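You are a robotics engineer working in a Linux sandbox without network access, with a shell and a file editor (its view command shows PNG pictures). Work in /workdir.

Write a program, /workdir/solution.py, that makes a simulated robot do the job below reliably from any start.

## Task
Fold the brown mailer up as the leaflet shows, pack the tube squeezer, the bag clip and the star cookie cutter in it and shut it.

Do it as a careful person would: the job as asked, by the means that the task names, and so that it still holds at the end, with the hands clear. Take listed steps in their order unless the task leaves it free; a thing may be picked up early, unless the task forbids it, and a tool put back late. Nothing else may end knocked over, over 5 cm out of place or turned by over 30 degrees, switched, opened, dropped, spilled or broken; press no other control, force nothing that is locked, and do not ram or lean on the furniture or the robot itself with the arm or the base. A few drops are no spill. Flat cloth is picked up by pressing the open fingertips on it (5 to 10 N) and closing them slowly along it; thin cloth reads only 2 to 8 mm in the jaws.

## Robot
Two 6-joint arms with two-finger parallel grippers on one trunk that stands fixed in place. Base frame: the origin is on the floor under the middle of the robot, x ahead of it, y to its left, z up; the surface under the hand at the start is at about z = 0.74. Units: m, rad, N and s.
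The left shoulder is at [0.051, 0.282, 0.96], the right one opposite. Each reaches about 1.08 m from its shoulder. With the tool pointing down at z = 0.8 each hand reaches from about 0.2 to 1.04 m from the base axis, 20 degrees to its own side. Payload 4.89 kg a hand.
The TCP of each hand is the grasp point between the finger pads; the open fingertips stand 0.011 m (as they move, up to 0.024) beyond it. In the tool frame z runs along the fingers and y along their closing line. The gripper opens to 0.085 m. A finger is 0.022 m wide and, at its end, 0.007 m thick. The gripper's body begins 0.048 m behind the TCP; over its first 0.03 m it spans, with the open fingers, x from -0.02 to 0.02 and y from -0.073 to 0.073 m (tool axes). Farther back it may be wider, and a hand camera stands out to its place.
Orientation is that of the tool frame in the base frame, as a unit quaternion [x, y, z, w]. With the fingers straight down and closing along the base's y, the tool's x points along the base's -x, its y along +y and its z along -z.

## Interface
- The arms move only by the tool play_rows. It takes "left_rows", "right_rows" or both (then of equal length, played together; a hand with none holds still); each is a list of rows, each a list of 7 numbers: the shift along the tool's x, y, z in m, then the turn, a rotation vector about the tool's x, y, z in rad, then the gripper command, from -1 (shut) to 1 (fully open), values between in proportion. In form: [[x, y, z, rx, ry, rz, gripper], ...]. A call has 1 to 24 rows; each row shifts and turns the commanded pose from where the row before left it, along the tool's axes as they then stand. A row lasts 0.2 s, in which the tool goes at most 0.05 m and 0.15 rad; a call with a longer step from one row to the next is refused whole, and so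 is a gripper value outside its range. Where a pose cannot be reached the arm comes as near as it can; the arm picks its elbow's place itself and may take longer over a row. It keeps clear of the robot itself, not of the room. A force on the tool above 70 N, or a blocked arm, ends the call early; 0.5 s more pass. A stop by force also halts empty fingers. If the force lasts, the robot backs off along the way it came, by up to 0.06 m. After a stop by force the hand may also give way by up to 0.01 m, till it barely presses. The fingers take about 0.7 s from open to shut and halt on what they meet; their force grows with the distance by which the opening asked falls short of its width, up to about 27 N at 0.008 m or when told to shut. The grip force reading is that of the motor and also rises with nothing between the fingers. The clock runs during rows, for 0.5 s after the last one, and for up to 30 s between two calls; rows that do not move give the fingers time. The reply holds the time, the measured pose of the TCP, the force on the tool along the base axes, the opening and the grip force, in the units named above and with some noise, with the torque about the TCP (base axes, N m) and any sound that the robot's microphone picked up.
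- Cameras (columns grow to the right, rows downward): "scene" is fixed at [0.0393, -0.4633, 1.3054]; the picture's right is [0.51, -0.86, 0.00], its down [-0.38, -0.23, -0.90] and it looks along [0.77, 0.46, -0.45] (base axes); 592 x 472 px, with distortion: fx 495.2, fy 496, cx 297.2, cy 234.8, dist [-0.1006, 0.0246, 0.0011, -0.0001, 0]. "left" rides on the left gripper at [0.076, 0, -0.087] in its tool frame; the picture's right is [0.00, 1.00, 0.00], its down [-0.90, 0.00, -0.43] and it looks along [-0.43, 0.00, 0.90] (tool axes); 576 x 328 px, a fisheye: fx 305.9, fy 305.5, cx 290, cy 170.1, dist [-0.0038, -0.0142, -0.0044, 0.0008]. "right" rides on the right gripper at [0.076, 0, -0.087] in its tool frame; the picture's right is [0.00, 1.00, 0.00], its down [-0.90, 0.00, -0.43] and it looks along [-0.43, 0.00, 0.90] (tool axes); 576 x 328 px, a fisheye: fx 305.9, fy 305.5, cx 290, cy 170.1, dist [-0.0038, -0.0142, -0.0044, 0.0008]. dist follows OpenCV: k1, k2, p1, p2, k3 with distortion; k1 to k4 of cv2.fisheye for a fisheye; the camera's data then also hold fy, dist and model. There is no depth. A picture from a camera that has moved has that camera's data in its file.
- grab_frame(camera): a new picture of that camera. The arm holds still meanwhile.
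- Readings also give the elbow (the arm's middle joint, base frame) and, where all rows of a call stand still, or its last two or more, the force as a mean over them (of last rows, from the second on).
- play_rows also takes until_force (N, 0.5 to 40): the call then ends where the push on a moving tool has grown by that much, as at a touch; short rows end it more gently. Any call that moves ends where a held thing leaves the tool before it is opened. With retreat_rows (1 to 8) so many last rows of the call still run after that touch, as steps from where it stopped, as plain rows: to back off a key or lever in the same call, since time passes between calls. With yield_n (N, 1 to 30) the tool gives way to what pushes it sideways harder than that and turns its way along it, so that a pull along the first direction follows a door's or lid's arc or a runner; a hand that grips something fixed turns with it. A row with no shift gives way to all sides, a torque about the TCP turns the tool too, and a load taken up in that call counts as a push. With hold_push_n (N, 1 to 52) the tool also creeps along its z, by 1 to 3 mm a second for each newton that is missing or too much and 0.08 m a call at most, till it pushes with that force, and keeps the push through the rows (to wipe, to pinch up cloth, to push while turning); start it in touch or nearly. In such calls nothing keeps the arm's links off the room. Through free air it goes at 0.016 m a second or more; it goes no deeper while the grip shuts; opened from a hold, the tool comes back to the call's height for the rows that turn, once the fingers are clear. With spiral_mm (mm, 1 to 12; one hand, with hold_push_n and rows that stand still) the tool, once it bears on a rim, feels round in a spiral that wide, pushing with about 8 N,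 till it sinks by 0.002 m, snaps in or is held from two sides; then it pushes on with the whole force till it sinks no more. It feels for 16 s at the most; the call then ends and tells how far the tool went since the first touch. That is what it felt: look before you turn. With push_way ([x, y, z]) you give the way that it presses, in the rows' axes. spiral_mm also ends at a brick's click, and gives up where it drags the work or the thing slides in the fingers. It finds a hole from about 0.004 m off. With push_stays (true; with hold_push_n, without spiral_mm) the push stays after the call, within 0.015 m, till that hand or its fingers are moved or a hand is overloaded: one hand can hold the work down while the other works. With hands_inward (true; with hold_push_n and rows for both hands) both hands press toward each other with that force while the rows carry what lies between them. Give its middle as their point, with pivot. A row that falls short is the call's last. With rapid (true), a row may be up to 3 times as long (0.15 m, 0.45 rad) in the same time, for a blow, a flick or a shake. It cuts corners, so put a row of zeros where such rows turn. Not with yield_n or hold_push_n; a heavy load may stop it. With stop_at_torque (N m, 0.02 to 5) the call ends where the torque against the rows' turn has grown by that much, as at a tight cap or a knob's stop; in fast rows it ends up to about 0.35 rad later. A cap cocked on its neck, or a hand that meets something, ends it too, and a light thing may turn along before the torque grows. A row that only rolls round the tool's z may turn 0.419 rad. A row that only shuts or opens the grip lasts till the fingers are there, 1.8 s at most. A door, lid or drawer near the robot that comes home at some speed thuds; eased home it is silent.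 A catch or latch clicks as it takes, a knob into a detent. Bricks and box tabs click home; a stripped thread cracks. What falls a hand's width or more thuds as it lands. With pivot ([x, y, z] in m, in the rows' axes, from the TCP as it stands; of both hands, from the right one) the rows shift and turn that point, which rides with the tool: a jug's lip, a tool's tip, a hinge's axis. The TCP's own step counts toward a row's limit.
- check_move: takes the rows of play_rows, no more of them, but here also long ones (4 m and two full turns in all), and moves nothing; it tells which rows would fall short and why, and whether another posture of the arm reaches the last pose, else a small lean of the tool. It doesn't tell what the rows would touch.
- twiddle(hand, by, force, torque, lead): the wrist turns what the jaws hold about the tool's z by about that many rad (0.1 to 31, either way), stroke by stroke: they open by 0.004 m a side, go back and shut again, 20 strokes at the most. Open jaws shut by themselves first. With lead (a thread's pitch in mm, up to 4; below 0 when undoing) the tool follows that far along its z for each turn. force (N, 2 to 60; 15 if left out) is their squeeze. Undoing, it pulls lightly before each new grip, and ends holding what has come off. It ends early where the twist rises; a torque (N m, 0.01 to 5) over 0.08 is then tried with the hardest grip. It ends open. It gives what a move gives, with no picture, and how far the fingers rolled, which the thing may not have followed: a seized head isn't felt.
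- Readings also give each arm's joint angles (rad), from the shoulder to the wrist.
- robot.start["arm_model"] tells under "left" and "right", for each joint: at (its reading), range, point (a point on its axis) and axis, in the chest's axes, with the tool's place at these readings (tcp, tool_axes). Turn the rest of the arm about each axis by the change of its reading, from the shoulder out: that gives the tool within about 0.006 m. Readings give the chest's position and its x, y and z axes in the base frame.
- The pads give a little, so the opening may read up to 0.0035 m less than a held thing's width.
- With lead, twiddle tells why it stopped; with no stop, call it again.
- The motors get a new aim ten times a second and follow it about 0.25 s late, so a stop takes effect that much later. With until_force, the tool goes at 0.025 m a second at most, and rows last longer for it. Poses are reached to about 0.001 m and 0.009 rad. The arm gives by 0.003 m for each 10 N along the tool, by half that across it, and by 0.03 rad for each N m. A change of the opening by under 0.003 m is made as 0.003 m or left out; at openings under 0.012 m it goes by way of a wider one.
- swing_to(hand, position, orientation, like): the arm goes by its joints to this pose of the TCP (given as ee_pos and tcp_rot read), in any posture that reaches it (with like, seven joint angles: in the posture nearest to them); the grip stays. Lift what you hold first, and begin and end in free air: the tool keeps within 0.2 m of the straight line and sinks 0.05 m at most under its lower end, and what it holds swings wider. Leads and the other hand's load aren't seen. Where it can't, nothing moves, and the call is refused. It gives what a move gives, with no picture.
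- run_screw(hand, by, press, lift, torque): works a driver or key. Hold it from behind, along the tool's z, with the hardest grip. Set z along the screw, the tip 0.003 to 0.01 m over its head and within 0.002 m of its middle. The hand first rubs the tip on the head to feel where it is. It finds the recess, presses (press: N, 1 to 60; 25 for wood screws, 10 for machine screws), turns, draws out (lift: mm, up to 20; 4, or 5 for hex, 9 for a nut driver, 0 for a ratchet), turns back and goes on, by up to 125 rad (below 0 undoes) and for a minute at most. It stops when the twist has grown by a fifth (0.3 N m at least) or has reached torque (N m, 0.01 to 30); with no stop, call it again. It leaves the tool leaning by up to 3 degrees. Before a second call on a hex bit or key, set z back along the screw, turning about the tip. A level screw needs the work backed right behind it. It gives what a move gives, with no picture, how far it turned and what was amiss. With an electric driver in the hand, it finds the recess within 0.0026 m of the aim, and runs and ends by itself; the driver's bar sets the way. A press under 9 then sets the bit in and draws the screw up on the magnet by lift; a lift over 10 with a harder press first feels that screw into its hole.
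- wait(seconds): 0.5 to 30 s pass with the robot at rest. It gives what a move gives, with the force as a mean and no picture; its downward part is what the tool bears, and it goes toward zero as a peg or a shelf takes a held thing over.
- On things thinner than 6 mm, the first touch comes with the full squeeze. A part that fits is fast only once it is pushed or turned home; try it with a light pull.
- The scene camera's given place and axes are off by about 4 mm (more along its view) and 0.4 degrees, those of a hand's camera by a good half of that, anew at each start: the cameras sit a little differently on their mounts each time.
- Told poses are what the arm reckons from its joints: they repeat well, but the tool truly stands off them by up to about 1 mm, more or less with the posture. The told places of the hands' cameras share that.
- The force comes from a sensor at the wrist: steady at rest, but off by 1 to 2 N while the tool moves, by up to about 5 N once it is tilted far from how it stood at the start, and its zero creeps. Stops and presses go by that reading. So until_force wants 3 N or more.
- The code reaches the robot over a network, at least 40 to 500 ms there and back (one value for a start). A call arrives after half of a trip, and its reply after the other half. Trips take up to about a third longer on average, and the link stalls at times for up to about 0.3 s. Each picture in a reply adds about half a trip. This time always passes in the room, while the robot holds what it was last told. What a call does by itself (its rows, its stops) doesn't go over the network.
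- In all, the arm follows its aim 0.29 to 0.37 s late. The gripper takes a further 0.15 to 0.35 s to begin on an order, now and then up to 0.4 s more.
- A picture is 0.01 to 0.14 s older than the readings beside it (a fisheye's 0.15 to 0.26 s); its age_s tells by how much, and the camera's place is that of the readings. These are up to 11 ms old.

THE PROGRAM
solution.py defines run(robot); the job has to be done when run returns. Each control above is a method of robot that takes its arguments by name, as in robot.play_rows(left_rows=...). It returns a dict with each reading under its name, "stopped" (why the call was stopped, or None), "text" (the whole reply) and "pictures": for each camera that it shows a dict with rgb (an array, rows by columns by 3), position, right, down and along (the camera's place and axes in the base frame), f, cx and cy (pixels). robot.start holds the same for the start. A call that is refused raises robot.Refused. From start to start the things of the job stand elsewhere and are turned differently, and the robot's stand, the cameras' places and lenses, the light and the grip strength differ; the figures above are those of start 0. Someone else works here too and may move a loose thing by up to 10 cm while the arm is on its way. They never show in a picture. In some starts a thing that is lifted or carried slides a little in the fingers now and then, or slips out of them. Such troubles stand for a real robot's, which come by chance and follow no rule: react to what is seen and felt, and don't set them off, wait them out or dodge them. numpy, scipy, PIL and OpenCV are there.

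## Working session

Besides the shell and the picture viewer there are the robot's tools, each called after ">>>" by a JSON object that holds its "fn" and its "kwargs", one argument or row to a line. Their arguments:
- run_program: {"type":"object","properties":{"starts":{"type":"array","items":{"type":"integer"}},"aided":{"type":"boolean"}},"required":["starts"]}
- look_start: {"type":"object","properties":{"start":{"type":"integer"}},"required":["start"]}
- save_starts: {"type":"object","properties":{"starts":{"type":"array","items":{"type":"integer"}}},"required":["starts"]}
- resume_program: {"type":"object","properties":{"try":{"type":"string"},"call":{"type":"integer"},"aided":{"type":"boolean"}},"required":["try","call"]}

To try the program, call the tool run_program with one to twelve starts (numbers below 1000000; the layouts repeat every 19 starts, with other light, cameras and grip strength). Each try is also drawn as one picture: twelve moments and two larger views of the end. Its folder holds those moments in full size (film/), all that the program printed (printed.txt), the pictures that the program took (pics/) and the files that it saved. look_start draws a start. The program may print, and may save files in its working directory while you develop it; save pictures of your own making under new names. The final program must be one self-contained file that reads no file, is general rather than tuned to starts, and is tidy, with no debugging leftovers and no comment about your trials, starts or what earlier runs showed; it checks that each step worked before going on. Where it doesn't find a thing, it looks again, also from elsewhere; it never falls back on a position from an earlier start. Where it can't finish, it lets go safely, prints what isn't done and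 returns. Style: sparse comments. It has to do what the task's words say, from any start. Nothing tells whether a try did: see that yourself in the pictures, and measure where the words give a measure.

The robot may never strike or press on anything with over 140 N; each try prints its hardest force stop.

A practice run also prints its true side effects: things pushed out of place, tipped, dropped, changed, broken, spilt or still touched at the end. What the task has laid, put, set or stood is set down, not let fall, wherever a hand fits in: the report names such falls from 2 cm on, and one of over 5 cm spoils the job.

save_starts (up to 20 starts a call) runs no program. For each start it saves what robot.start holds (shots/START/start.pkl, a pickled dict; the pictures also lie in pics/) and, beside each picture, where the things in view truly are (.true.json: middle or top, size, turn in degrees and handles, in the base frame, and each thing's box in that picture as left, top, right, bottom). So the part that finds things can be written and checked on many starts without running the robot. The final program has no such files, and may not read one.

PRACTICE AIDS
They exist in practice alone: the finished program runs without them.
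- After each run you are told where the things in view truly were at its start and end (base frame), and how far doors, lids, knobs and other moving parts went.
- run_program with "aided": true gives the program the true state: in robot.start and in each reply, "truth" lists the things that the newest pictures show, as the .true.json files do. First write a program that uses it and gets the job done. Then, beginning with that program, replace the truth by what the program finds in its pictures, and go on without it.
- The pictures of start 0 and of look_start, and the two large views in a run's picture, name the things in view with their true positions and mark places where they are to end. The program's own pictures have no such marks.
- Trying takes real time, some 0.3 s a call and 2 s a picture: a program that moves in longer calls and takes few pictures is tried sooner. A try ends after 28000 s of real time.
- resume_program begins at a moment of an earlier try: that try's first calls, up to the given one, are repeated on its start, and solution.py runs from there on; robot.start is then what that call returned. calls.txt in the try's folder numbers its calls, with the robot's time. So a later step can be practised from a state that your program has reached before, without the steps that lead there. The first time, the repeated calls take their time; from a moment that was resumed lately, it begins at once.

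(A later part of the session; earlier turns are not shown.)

```bash
cd /workdir && cat src/70_job.py
```

```text
MIDDLE = vec(0, 46, 0)
DRAG_SPOTS = np.array([(s * x, y, 0) for s in (1, -1) for x, y in (
    (190, 0), (125, 0), (110, -80), (110, 80), (106, 172), (45, 240), (45, -83), (50, 165), (60, 0))])
SURVEY = (500, 260, 18), (620, 200, 0)  # x, y and lean of the hands
SLOTS = {SQUEEZER: (8, 49), CLIP: (-20, -56), STAR: (-7, -7)}  # x in the tray: set down at, pushed to


class Job:
    def __init__(self, robot):
        self.arms = Arms(robot)
        self.edge = 0  # x of the table's front edge
        self.mounts = {hand: np.zeros(6) for hand in HANDS}
        self.place, self.things = None, {}
        self.fallen, self.on_edge = set(), dict.fromkeys(THINGS, False)
        self.across = self.facing = None  # the two workplaces: for the long walls, and for the rest
        self.angles = dict.fromkeys(PANELS, 0.0)
        self.loose = set()  # the creases whose angles are measured anew at each look
        self.holder, self.pressed_home = None, False

    # Looking

    def travel(self, poses, frame=ROOM, height=190):
        """Takes the hands up, across and down to poses in `frame`."""
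        arms, paths = self.arms, {}
        arms.frame = frame
        for hand, (point, axes, width) in poses.items():
            now, *rest = arms.pose(hand)
            paths[hand] = [(vec(*now[:2], max(now[2], height)), *rest),
                           (vec(*point[:2], max(point[2], height)), axes, width), (point, axes, width)]
        if why := arms.move(paths, free=True):
            raise Failed(f"a hand met something on its way ({why})")

    def view(self, hand):
        arms = self.arms
        picture = arms.robot.grab_frame(camera=hand)["pictures"][hand]
        return View(hand, picture, arms.bulk(hand, False) + arms.bulk(OTHER[hand], True), self.edge)

    def watch(self, hands, camera=None, gap=140):
        """Puts hands on their sides of the mailer and above it, with the cameras outward."""
        middle = self.place.out(MIDDLE)
        axes = {hand: down(SIDE[hand] * EY if camera is None else camera) for hand in hands}
        self.travel({hand: (middle + vec(0, gap * SIDE[hand], 260), axes[hand], OPEN) for hand in hands})

    def survey(self, shift=0):
        """Views of the whole table."""
        self.release()
        views = []
        for x, y, lean in SURVEY:
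            self.travel({h: (vec(x - shift, (y + 2 * shift) * SIDE[h], 430), down(-EX, -lean), OPEN) for h in HANDS})
            views += [self.view(hand) for hand in HANDS]
        return views

    def fit_mailer(self, views, place, changes, **options):
        angles = {**self.angles, **changes}
        names = sorted(name for name in self.loose | set(changes) if not name.endswith(("ear", "top", "inner")))

        def model(numbers):
            solids = mailer_solids({**angles, **dict(zip(names, numbers[3:]))})
            return [Frame(*numbers[:3]).out(solid) for solid in solids], self.mounts

        guess = *place.origin[:2], place.yaw, *(angles[name] for name in names)
        doubt = 30, 30, 10, *(20 if name in changes else 6 for name in names)
        numbers, miss = fit(views, MAILER, model, guess, doubt, **options)
        return miss, Frame(*numbers[:3]), {**changes, **dict(zip(names, numbers[3:]))}

    def locate(self, views, outcomes, anywhere):
        """Fits the mailer to the views, starting from the likeliest of the outcomes (each a set of angles)."""
        fits = []
        for changes in outcomes:
            place = self.place
            if anywhere:
                near, span = (place, 84) if place else (Frame(self.edge + 150, 0, 0), 180)
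                solids = mailer_solids({**self.angles, **changes})
                place = search(views, MAILER, solids, near.origin, 6, near.yaw + np.arange(-span, span, 6))
            fits.append((self.fit_mailer(views, place, changes, pitches=(4,)), changes))
        (_, place, angles), changes = min(fits, key=lambda f: f[0][0])
        miss, place, angles = self.fit_mailer(views, place, {name: angles[name] for name in changes})
        if miss < 0.13:
            self.place = place
            self.angles.update(angles)
            self.loose |= set(changes)
        return miss < 0.13

    def look(self, *outcomes):
        """Finds the mailer anew with the free hands, and with it the angles that a step may have left."""
        for attempt in range(4):
            hands = [hand for hand in HANDS if hand != self.holder]
            if attempt % 2:
                views = self.survey(25 * (attempt - 1))
            else:
                self.watch(hands)
                views = [self.view(hand) for hand in hands]
            found = self.locate(views, outcomes or [{}], False) or self.locate(views, outcomes or [{}], True)
            if found and attempt % 2 == 0:
                self.arms.frame = self.place
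                return views
        raise Failed("the mailer cannot be made out")

    def calibrate(self):
        """Works out how the cameras sit on the hands, from views of the flat blank with the hands turned three ways."""
        solids = mailer_solids({})

        def model(numbers):
            return [Frame(*numbers[:3]).out(solid) for solid in solids], dict(zip(HANDS, numbers[3:].reshape(2, 6)))

        for _ in range(2):
            views = self.look()
            self.watch(HANDS, -EX, 120)
            views += [self.view(hand) for hand in HANDS]
            for hand in HANDS:
                middle = self.place.out(MIDDLE) + 260 * EZ
                self.travel({hand: (middle + 50 * SIDE[hand] * EY, down(-SIDE[hand] * EY), OPEN),
                             OTHER[hand]: (middle - 300 * SIDE[hand] * EY, down(-EX), OPEN)})
                views.append(self.view(hand))
            guess = *self.place.origin[:2], self.place.yaw, *np.zeros(12)
            numbers, miss = fit(views, MAILER, model, guess, (30, 30, 10, *[2, 2, 3, 0.25, 0.25, 0.25] * 2), (2, 1))
            if miss < 0.07 and np.abs(numbers[3:]).max() < 14:
                self.place, self.mounts = Frame(*numbers[:3]), model(numbers)[1]
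                return

    def spot(self, thing, views, low=0):
        """Finds a thing in the views; tells whether it was there. One that has fallen may stand on its edge."""
        near = self.things[thing].origin if thing in self.things else vec(self.edge + 150, 0, 0)
        fits = []
        for on_edge in {False, thing in self.fallen}:
            solids = thing_solids(thing, low, on_edge)
            place = search(views, thing, solids, near, 4, range(0, 72 if thing == STAR and not on_edge else 180, 12))
            numbers, miss = fit(views, thing, lambda n: (Frame(*n).out(solids), self.mounts),
                                (*place.origin[:2], place.yaw), (30, 30, 30))
            fits.append((miss + 0.1 * on_edge, on_edge, Frame(*numbers)))
        miss, on_edge, place = min(fits)
        if miss < 0.6:
            self.things[thing], self.on_edge[thing] = place, on_edge
        return miss < 0.6

    def seek(self, thing, views=None):
        for shift in (0, 50, -30):
            if self.spot(thing, views or self.survey(shift)):
                return
            views = None
        raise Failed(f"the {thing} cannot be found")

    def take_stock(self):
        for shift in (0, 50, -30):
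            views = self.survey(shift)
            self.edge = table_edge(views)
            views = [View(v.hand, v.picture, v.balls, self.edge) for v in views]
            if self.locate(views, [{}], True):
                break
        else:
            raise Failed("the mailer cannot be found")
        for thing in THINGS:
            self.seek(thing, views)
        self.across = Frame(max(self.edge + 150, 540), 100, 0)
        self.facing = Frame(max(self.edge + 110, 490), 120, -90)

    def until(self, task, done, step, tries=3):
        for _ in range(tries):
            if done():
                return
            step()
        if not done():
            raise Failed(f"could not {task}")

    # Handling the things

    def width(self, thing):
        return HEIGHT if self.on_edge[thing] else WIDTH[thing]

    def grip_place(self, thing):
        """The grip on a thing that best keeps the fingers off the others, as a frame, and how good it is."""
        place = self.things[thing]
        others = [(other, p) for other, p in self.things.items() if other != thing]

        def worth(grip):
            tips = grip.out([(0, s * (self.width(thing) / 2 + 15), 0) for s in (1, -1)])
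            gaps = [np.linalg.norm(np.maximum(np.abs(p.into(tip)[:2]) - vec(LENGTH[other], WIDTH[other]) / 2, 0))
                    for other, p in others for tip in tips]
            return min(18, *gaps) - abs(grip.yaw) / 20

        step = 36 if thing == STAR and not self.on_edge[thing] else 180
        grips = [Frame(*place.origin[:2], place.yaw + deg) for deg in range(0, 360, step)]
        grip = max((g for g in grips if abs(g.yaw) < 110), key=worth)
        return grip, worth(grip)

    def inside(self, thing):
        return self.angles["front"] > 45 and (np.abs(self.place.into(self.things[thing].origin)[:2]) < (86, 50)).all()

    def grasp(self, thing, height):
        """Takes a thing, looking at it from close by first. Returns the hand."""
        arms, axes = self.arms, down(-EX)
        for _ in range(8):
            grip, low = self.grip_place(thing)[0], CARD * self.inside(thing)
            hand = "left" if grip.origin[1] > self.facing.origin[1] - 60 else "right"
            self.make_room(OTHER[hand], grip.origin)
            self.travel({hand: (110 * EZ, axes, WIDTH[thing] + 22)}, grip, height)
            if not self.spot(thing, [self.view(hand)], low):
                self.seek(thing)
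                continue
            arms.frame = self.grip_place(thing)[0]
            if not arms.frame.near(grip, 25, 180):
                continue
            wide, tight = self.width(thing) + 22, self.width(thing) - 14
            arms.move({hand: [(80 * EZ, axes, wide), (28 * EZ, axes, wide)]}, step=25, rest=0)
            if not arms.move({hand: ((4 + low) * EZ, axes, wide)}, step=5, rest=1, until_force=8):
                sink = finger_length(tight) - finger_length(self.width(thing))
                arms.move({hand: ((4 + low - sink) * EZ, axes, tight)}, rest=4)
                if arms.opening(hand) > tight + 4:
                    arms.carrier = hand
                    return hand
            arms.shift(hand, 0 * EZ, wide, rest=3)
        raise Failed(f"could not grip the {thing}")

    def make_room(self, hand, point):
        """Moves an idle hand up and aside if it is near a point."""
        self.arms.frame = ROOM
        tip = self.arms.pose(hand)[0]
        if (tip[1] - point[1]) * SIDE[hand] < 260:
            self.travel({hand: (vec(min(tip[0], 650), point[1] + 300 * SIDE[hand], 260), down(-EX), OPEN)})

    def bring(self, thing, path, to, low):
        """Carries the thing in the hand through points to the frame `to`, sets it down and looks where it lies."""
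        arms, hand, axes = self.arms, self.arms.carrier, down(-EX)
        arms.frame = to
        point, first, tight = arms.pose(hand)
        legs = [(vec(*point[:2], path[0][2]), first, tight)] + [(to.into(p), axes, tight) for p in path]
        if arms.move({hand: legs}, step=25):
            self.fallen.add(thing)
        else:
            self.things[thing] = to
            self.spot(thing, [self.view(hand)], path[-1][2] - 4)
            slid = np.clip(to.into(self.things[thing].origin)[0], -20, 20)
            arms.move({hand: [(vec(-slid, 0, z), axes, tight) for z in (path[-1][2], low + 14)]}, rest=0, until_force=5)
        self.set_down(tight + 21)
        self.things[thing] = Frame(*to.out(arms.tip(hand))[:2], to.yaw)
        arms.move({hand: (vec(*arms.pose(hand)[0][:2], 105), *arms.pose(hand)[1:])}, step=25, free=True)
        self.check(thing, hand, low)

    def set_down(self, width):
        """Lowers what is still in the hand till it rests, and lets go."""
        arms = self.arms
        hand, arms.carrier = arms.carrier, None
        point, axes, tight = arms.pose(hand)
        if arms.opening(hand) > tight + 4:
            arms.move({hand: (vec(*point[:2], 1.5), axes, tight)}, step=2.5, rest=1, until_force=4)
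        arms.shift(hand, 0 * EZ, width, rest=3)

    def in_the_way(self, thing):
        x, y, _ = self.things[thing].origin
        blank = self.place.out(np.vstack(mailer_solids({})))
        swept = np.vstack([blank + way - self.place.out(MIDDLE) for way in self.course()])
        gap = -cv2.pointPolygonTest(cv2.convexHull(swept[:, :2].astype("f4")), (x, y), True)
        return gap < LENGTH[thing] / 2 + 5 or -190 < y < 465

    def park(self, thing):
        hand = self.grasp(thing, 110)
        others = [p.origin for other, p in self.things.items() if other != thing]
        ys = (520, 600) if hand == "left" else (-330, -440)
        spots = [vec(self.edge + x, y, 0) for y in ys for x in (80, 200)]
        spot = max(spots, key=lambda s: min(110, *(np.linalg.norm(s - other) for other in others)))
        self.bring(thing, [spot + 32 * EZ], Frame(*spot[:2], 0), 0)

    def check(self, thing, hand, low=0):
        """Looks at where a thing lies now, from the hand that has just left it."""
        if not self.spot(thing, [self.view(hand)], low):
            self.seek(thing)

    def clear_table(self):
        def blocking():
            return [thing for thing in THINGS if self.in_the_way(thing)]

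        self.until("clear the table", lambda: not blocking(),
                   lambda: self.park(max(blocking(), key=lambda thing: self.grip_place(thing)[1] // 6)), 7)

    # Placing and holding the mailer

    def course(self):
        """The way of the blank's middle to the workplace, keeping away from the back of the table."""
        now, to = self.place.out(MIDDLE), self.across.out(MIDDLE)
        return [now, vec(min(now[0], to[0]), to[1], 0), to]

    def drag(self):
        """Slides and turns the flat blank toward the workplace under two fingers."""
        arms, now, course = self.arms, self.place, self.course()
        spin = np.clip(1.08 * wrap(self.across.yaw - now.yaw), -65, 65)
        way = [(point, 0) for point in course] + [(course[-1], deg) for deg in np.linspace(0, spin, 7)[1:]]
        tracks = np.stack([point + (DRAG_SPOTS - MIDDLE) @ turn(EZ, now.yaw + deg).T for point, deg in way], axis=1)
        tracks = [t for t in tracks if t[:, 0].min() > self.edge + 20 and t[:, 0].max() < min(self.edge + 400, 900)]
        if len(tracks) < 2:
            raise Failed("the blank is out of reach")

        def worth(pair):
            reach = max(np.linalg.norm(t[:, :2] - (51, 282 * SIDE[hand]), axis=1).max() for hand, t in zip(HANDS, pair))
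            return (pair[0] - pair[1])[:, 1].min() - 2 * max(reach - 820, 0)

        pair = max(((a, b) for a in tracks for b in tracks), key=worth)

        def poses(index, heights):
            return {hand: [(track[i] + z * EZ, turn(EZ, way[i][1] - spin / 2) @ down(-EX), 0) for i in index]
                    for hand, track, z in zip(HANDS, pair, heights)}

        self.travel({hand: path[0] for hand, path in poses([0], (12, 12)).items()}, height=100)
        arms.move(poses([0], (-1.5, -1.5)), step=4)
        even = [np.clip(0.3 * (arms.force(hand)[2] - 6) - 1.5, -3.5, 1) for hand in HANDS]
        arms.move(poses(range(len(way)), even), step=3)
        arms.move({hand: (arms.pose(hand)[0] + 40 * EZ, *arms.pose(hand)[1:]) for hand in HANDS}, step=15, rest=0)
        self.place = Frame(*(course[-1] - turn(EZ, now.yaw + spin) @ MIDDLE)[:2], now.yaw + spin)
        self.look()

    def lay_across(self):
        def step():
            self.clear_table()
            self.look()
            self.drag()

        self.until("slide the blank into place", lambda: self.place.near(self.across, 25, 6), step, 9)

    def slide(self, to):
        self.release()
        self.make_room("left", np.maximum(self.place.origin, to.origin))
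        self.arms.frame = self.place
        carry(self.arms, to)
        self.place = self.arms.frame
        self.look()

    def bring_to(self, to):
        """Sees to it that the mailer is at a workplace."""
        if not self.place.near(to, 40, 10):
            self.release()
            if self.angles["front"] < 60:
                self.lay_across()
            else:
                self.until("slide the tray into place", lambda: self.place.near(to, 20, 6), lambda: self.slide(to))

    def hold(self, hand, to, point, axes, push):
        """Holds the mailer down at a workplace with one hand."""
        def step():
            if self.holder:
                self.release()
                self.look()
            self.bring_to(to)
            self.watch(HANDS)
            self.arms.frame, self.holder, meant = self.place, hand, self.place
            firm = press(self.arms, hand, point, axes, push)
            self.look()
            if not (firm and self.place.near(meant, 6, 4)):
                self.release()

        def done():
            self.arms.frame = self.place
            return self.holder == hand and self.place.near(to, 45, 12) and bear(self.arms, hand, push)

        self.until("hold the mailer down", done, step)

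    def hold_base(self, hand):
        out = outward(hand)
        self.hold(hand, self.facing, 32 * out + CARD * EZ, down(out, 15), -38 * EZ)

    def release(self):
        if self.holder:
            hand, self.holder = self.holder, None
            self.arms.shift(hand, 16 * EZ, step=6, rest=0)
            self.arms.shift(hand, 110 * EZ, free=True)

    # Folding

    def fold_front(self):
        def step():
            self.hold("left", self.across, vec(0, 28, CARD), down(EY, 20), -42 * EZ)
            raise_front(self.arms)
            self.release()
            self.look(*({"front": deg, "left front ear": ear, "right front ear": ear}
                        for deg, ear in ((85, -10), (45, 0), (5, 0))))

        self.until("raise the front wall", lambda: self.angles["front"] > 72, step, 4)

    def fold_back(self):
        arms, angles = self.arms, self.angles

        def step():
            self.hold("right", self.across, vec(0, -24, CARD), down(-EY, 4), -34 * EZ)
            if angles["back"] + angles["lid"] < 22:
                lift_lid(arms)
                self.look({"back": 29, "lid": 13}, {"back": 0, "lid": 3})
            else:
                before = {name: angles[name] for name in ("back", "lid")}
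                raise_back(arms, angles["back"], angles["lid"])
                self.release()
                self.look({"back": 80, "lid": -45, "left back ear": -13, "right back ear": -13}, before)

        self.until("raise the back wall", lambda: angles["back"] > 68, step, 6)

    def fold_ears(self, hand):
        ears = {1: f"{hand} back ear", -1: f"{hand} front ear"}

        def step():
            self.hold_base(OTHER[hand])
            before = {name: self.angles[name] for name in ears.values()}
            for end, name in ears.items():
                if before[name] < 60:
                    turn_ear(self.arms, hand, end)
            square = dict.fromkeys(before, 90)
            self.look(square, *({**square, name: deg} for name, deg in before.items()), before)

        self.until(f"turn the {hand} ears in", lambda: min(self.angles[name] for name in ears.values()) > 60, step)

    def fix(self, angles):
        self.angles.update(angles)
        self.loose -= set(angles)

    def fold_side(self, hand):
        arms, angles = self.arms, self.angles
        names = [f"{hand} {part}" for part in ("outer", "top", "inner")]
        outer, top, inner = names

        def state(*degrees):
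            return dict(zip(names, degrees))

        def step():
            self.hold_base(OTHER[hand])
            if angles[outer] < 30 or angles[top] + angles[inner] < 40:
                for end, wall in ((-1, "front"), (1, "back")):
                    if angles[wall] < 84 and angles[outer] < 30:
                        stroke_ear(arms, hand, end)
                arms.shift(hand, 140 * outward(hand), rest=0)
                raise_side(arms, hand)
                self.look(state(50, 18, 42), state(20, 5, 25), state(0, 0, 8))
            else:
                clicked = roll_side(arms, hand, angles[outer], angles[top] + angles[inner])
                self.look(state(90, 90, 90), state(50, 33, 70))
                if clicked and angles[outer] > 80:
                    self.fix({**state(90, 90, 90), "front": 89, "back": 89})

        self.until(f"lock the {hand} side wall", lambda: angles[outer] > 80 and outer not in self.loose, step, 7)

    def fold_wing(self, hand):
        name, angles = f"{hand} wing", self.angles

        def step():
            self.hold_base(OTHER[hand])
            fold_wing(self.arms, hand, angles["back"] + angles["lid"], 151 if angles[name] < 60 else 162)
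            self.release()
            self.look({name: 95}, {name: 50}, {name: 5})

        self.until(f"fold the {hand} wing", lambda: angles[name] > 85, step)
        self.fix({name: 96})

    def fold(self):
        self.take_stock()
        self.calibrate()
        self.clear_table()
        self.lay_across()
        self.calibrate()
        self.fold_front()
        self.fold_back()
        for hand in ("right", "left"):
            self.fold_ears(hand)
        for hand in ("left", "right"):
            self.fold_side(hand)
        for hand in ("right", "left"):
            self.fold_wing(hand)

    # Packing and shutting

    def corners(self, thing):
        return self.place.into(self.things[thing].out(np.vstack(thing_solids(thing, 0, self.on_edge[thing]))))

    def stowed(self, thing):
        """Whether a thing lies in the tray: clear of the flap's way, or too near a side wall to be gripped anew."""
        x, y, _ = self.corners(thing).T
        return self.inside(thing) and (abs(x.mean()) > 30 or -43 < y.min() and y.max() < 54)

    def put_in(self, thing):
        self.look()
        self.bring_to(self.facing)
        x, y, _ = self.place.into(self.things[thing].origin)
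        if not self.inside(thing) and abs(x) < 170 and abs(y) < 130:  # no room for the hand beside the tray
            self.slide(Frame(*self.place.out((x - np.copysign(190, x), 0, 0))[:2], self.place.yaw))
        hand = self.grasp(thing, 190)
        x, y = SLOTS[thing][0], 3.5
        path = [(x, y, 88)]
        if not self.inside(thing):
            out = outward(hand)[0]
            far = np.linalg.norm(self.things[thing].origin - self.place.origin) > 240
            path = [(190 * out, -14, 32 if far else 88), (150 * out, -14, 88), (x, -14, 88), (x, y, 76)]
        to = Frame(*self.place.out((x, y, 0))[:2], self.place.yaw + 90)
        self.bring(thing, self.place.out(path), to, CARD)

    def push_aside(self, thing):
        """Pushes a thing from the middle of the tray toward a side wall, where the open hand does not fit."""
        arms, axes, side = self.arms, down(-EY), np.sign(SLOTS[thing][1])
        hand = "right" if side > 0 else "left"
        corners = self.corners(thing)
        y = corners[:, 1].mean()
        start, end = side * ((side * corners[:, 0]).min() - 18), SLOTS[thing][1] - side * (self.width(thing) / 2 + 10.5)
        self.make_room(OTHER[hand], self.place.origin)
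        self.travel({hand: (vec(start, y, 30), axes, 0)}, self.place, 100)
        if not arms.move({hand: (vec(start, y, 7), axes, 0)}, step=5, rest=0, until_force=6):
            arms.move({hand: [(vec(x, y, 7), axes, 0) for x in (end, end - 6 * side)]}, step=5, rest=0)
        arms.move({hand: [(vec(end - 6 * side, y, 70), axes, 0), (vec(end / 2, y, 110), axes, 60)]}, free=True)
        self.check(thing, hand, CARD)

    def pack(self, thing):
        def done():
            x = self.corners(thing)[:, 0]
            return self.stowed(thing) and (thing == STAR or np.ptp(x) > 65 or x.mean() / SLOTS[thing][1] > 0.9)

        def step():
            if self.stowed(thing):
                self.push_aside(thing)
            else:
                self.put_in(thing)

        self.until(f"pack the {thing}", done, step, 7)

    def shut(self):
        arms, angles = self.arms, self.angles

        def step():
            self.hold("right", self.facing, vec(99.5, 0, 65), down(EX, 20), vec(-5, 0, -36))
            slope = angles["back"] + angles["lid"]
            if angles["flap"] < 45:
                fold_flap(arms, slope, angles["flap"])
                self.look({"flap": 65}, {"flap": 10})
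                return
            if slope < 150:
                lower_lid(arms, slope, angles["flap"])
            self.look({"lid": 90, "flap": 90}, {"lid": 65, "flap": 100}, {"lid": 25, "flap": 70})
            if angles["lid"] > 58:
                press(arms, "left", vec(0, -28, 65), down(-EX), -10 * EZ)
                arms.wait(4)
                self.pressed_home = arms.tip("left")[2] < 65
                arms.shift("left", 40 * EZ, step=10, rest=0)
                self.release()
                self.look({"lid": 91, "flap": 89}, {"lid": 65, "flap": 100}, {"lid": 25, "flap": 70})

        self.look()
        self.make_room("right", self.place.origin)
        self.travel({"left": (vec(0, -8, 110), down(-EY), OPEN)}, self.place)
        for thing in THINGS:
            self.check(thing, "left", CARD)
        for thing in THINGS:
            if not self.stowed(thing):
                self.pack(thing)
        self.until("shut the lid", lambda: self.pressed_home and angles["lid"] > 80, step, 6)

    def let_go(self):
        if self.arms.carrier:
            self.set_down(60)
        self.release()
        for hand in HANDS:
            point, axes, width = self.arms.pose(hand)
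            self.arms.move({hand: [(vec(*point[:2], z), axes, max(width, 24)) for z in (point[2], max(point[2], 230))]})


def run(robot):
    job = Job(robot)
    steps = [("fold the mailer", job.fold), *((f"pack the {t}", lambda t=t: job.pack(t)) for t in THINGS),
             ("shut the mailer", job.shut)]
    try:
        while steps:
            steps[0][1]()
            steps.pop(0)
    except (Failed, robot.Refused) as reason:
        print(f"Stopped: {reason}. Not done: {', '.join(name for name, _ in steps)}.")
        job.let_go()
```

```bash
cd /workdir && for s in 143 145 151 144; do echo "== $s"; python3 - <<EOF
import glob, json, os
d="runs/068_start$s"
calls=[l.split() for l in open(d+"/calls.txt")]
w=[int(c[0]) for c in calls if c[3]=="wait"]
a,b=w[-4],w[-3]
print(a,b, " ".join(c[0]+{"play_rows":"","grab_frame":"G","wait":"W"}.get(c[3],c[3]) for c in calls[a-1:b]))
EOF
done; ls runs/068_start151 runs/068_start151/pics | tail -60 | tr '\n' ' '
```

```text
== 143
324 415 324W 325 326 327 328 329G 330G 331 332G 333G 334 335G 336 337 338 339 340 341G 342 343G 344 345 346 347 348 349G 350 351 352 353 354G 355 356 357 358 359 360G 361 362G 363G 364 365G 366 367 368 369 370G 371 372 373 374 375G 376 377 378 379 380 381G 382 383G 384G 385 386G 387 388 389 390 391G 392 393 394 395 396G 397 398G 399G 400 401 402G 403G 404G 405 406 407 408 409 410 411G 412 413 414 415W
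== 145
294 385 294W 295 296 297 298 299G 300G 301 302G 303G 304 305G 306 307 308 309 310 311G 312 313 314 315 316G 317 318 319 320 321 322G 323 324G 325G 326 327G 328 329 330 331 332 333G 334 335G 336 337 338 339 340G 341 342 343 344 345G 346 347 348 349 350 351G 352 353G 354G 355 356G 357 358 359 360 361G 362 363 364 365 366G 367 368G 369G 370 371 372G 373G 374G 375 376 377 378 379 380 381G 382 383 384 385W
== 151
315 431 315W 316 317 318 319 320G 321G 322 323G 324G 325 326G 327 328 329 330 331G 332 333 334 335 336G 337 338 339 340 341 342G 343 344G 345G 346 347G 348 349 350 351 352 353 354G 355 356G 357G 358 359 360 361 362 363 364 365 366G 367G 368 369G 370 371 372 373 374G 375 376 377 378 379G 380 381 382 383 384 385G 386 387G 388G 389 390G 391 392 393 394 395 396 397G 398 399G 400G 401 402G 403 404 405 406 407G 408 409 410 411 412G 413 414G 415G 416 417 418G 419G 420G 421 422 423 424 425 426 427G 428 429 430 431W
== 144
323 407 323W 324 325 326 327 328G 329G 330 331G 332G 333 334G 335 336 337 338 339 340G 341 342 343 344 345G 346 347 348 349 350 351G 352 353G 354G 355 356G 357 358 359 360 361G 362 363 364 365 366G 367 368 369 370 371 372G 373 374G 375G 376 377G 378 379 380 381 382G 383 384 385 386 387G 388 389G 390G 391 392 393G 394G 395G 396 397 398 399 400 401 402 403G 404 405 406 407W
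396_right.json 396_right.png 399_left.json 399_left.png 406_left.json 406_left.png 408_left.json 408_left.png 409_right.json 409_right.png 419_left.json 419_left.png 420_right.json 420_right.png 422_left.json 422_left.png 427_left.json 427_left.png 432_left.json 432_left.png 438_left.json 438_left.png 441_left.json 441_left.png 442_right.json 442_right.png 444_left.json 444_left.png 451_left.json 451_left.png 453_left.json 453_left.png 454_right.json 454_right.png 456_left.json 456_left.png 461_left.json 461_left.png 467_left.json 467_left.png 469_left.json 469_left.png 470_right.json 470_right.png 473_left.json 473_left.png 474_left.json 474_left.png 475_left.json 475_left.png 482_left.json 482_left.png 491_left.json 491_left.png 502_left.json 502_left.png 512_left.json 512_left.png 513_right.json 513_right.png 
```

```bash
cd /workdir && cat > w/packpics.py <<'EOF'
import sys, glob, json, os, numpy as np, cv2
d = sys.argv[1]
calls=[l.split() for l in open(d+"/calls.txt")]
w=[int(c[0]) for c in calls if c[3]=="wait"]
a,b=w[-4],w[-3]
grabs=[int(c[0]) for c in calls if c[3]=="grab_frame"]
js = sorted(glob.glob(d + "/pics/*.json"), key=lambda p: int(os.path.basename(p).split("_")[0]))
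js=[j for j in js if not os.path.basename(j).startswith("000") and "true" not in j]
print(len(js), len(grabs))
off=len(js)-len(grabs)
ims=[]
for g,j in zip(grabs,js[off:]):
    if a<g<b:
        im=cv2.imread(j[:-5]+".png")
        im=cv2.resize(im,(320,182))
        cv2.putText(im,f"{g} {os.path.basename(j)[4]}",(5,16),0,0.55,(0,255,255),2)
        ims.append(im)
n=6
ims+= [np.zeros_like(ims[0])]*(-len(ims)%n)
cv2.imwrite(sys.argv[2],np.vstack([np.hstack(ims[i:i+n]) for i in range(0,len(ims),n)]))
EOF
for s in 143 145 151; do python3 w/packpics.py runs/068_start$s w/pack_$s.png; done
```

```text
88 88
82 82
92 92
```

View /workdir/w/pack_151.png

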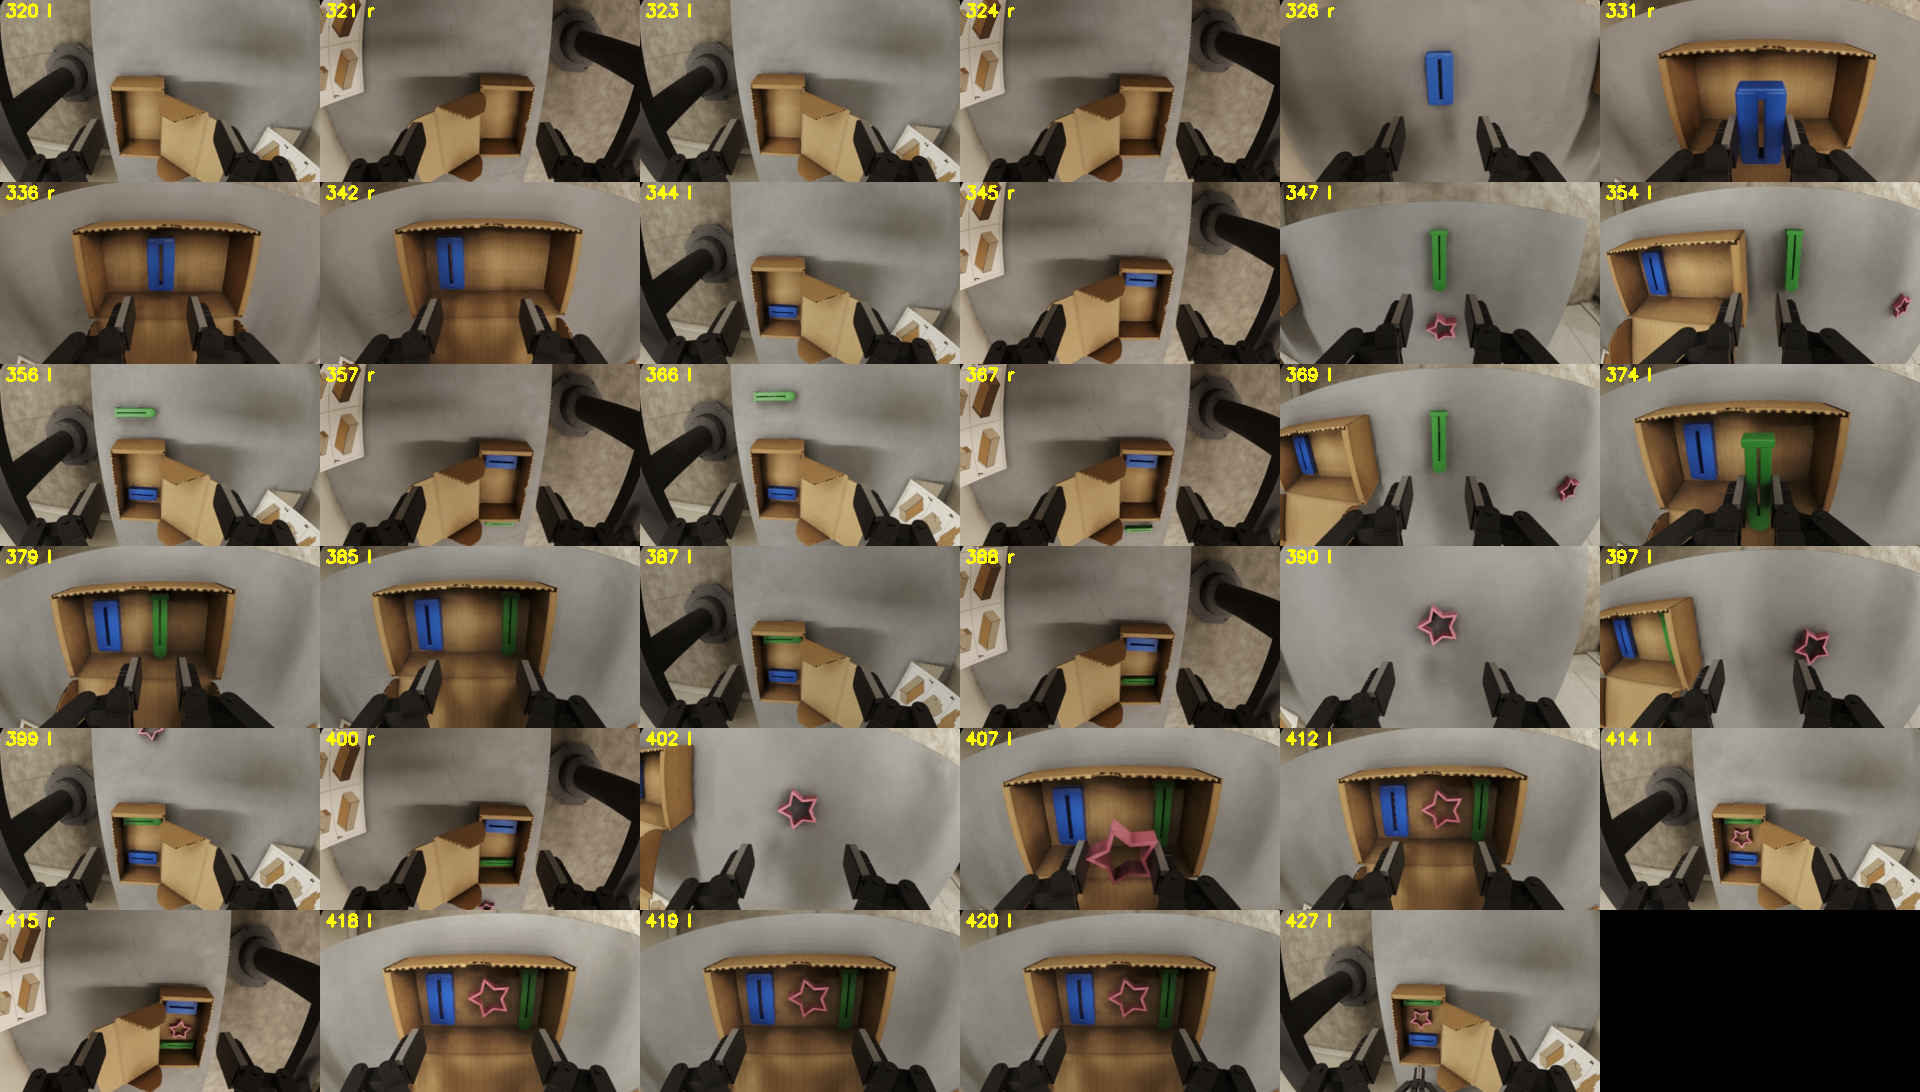

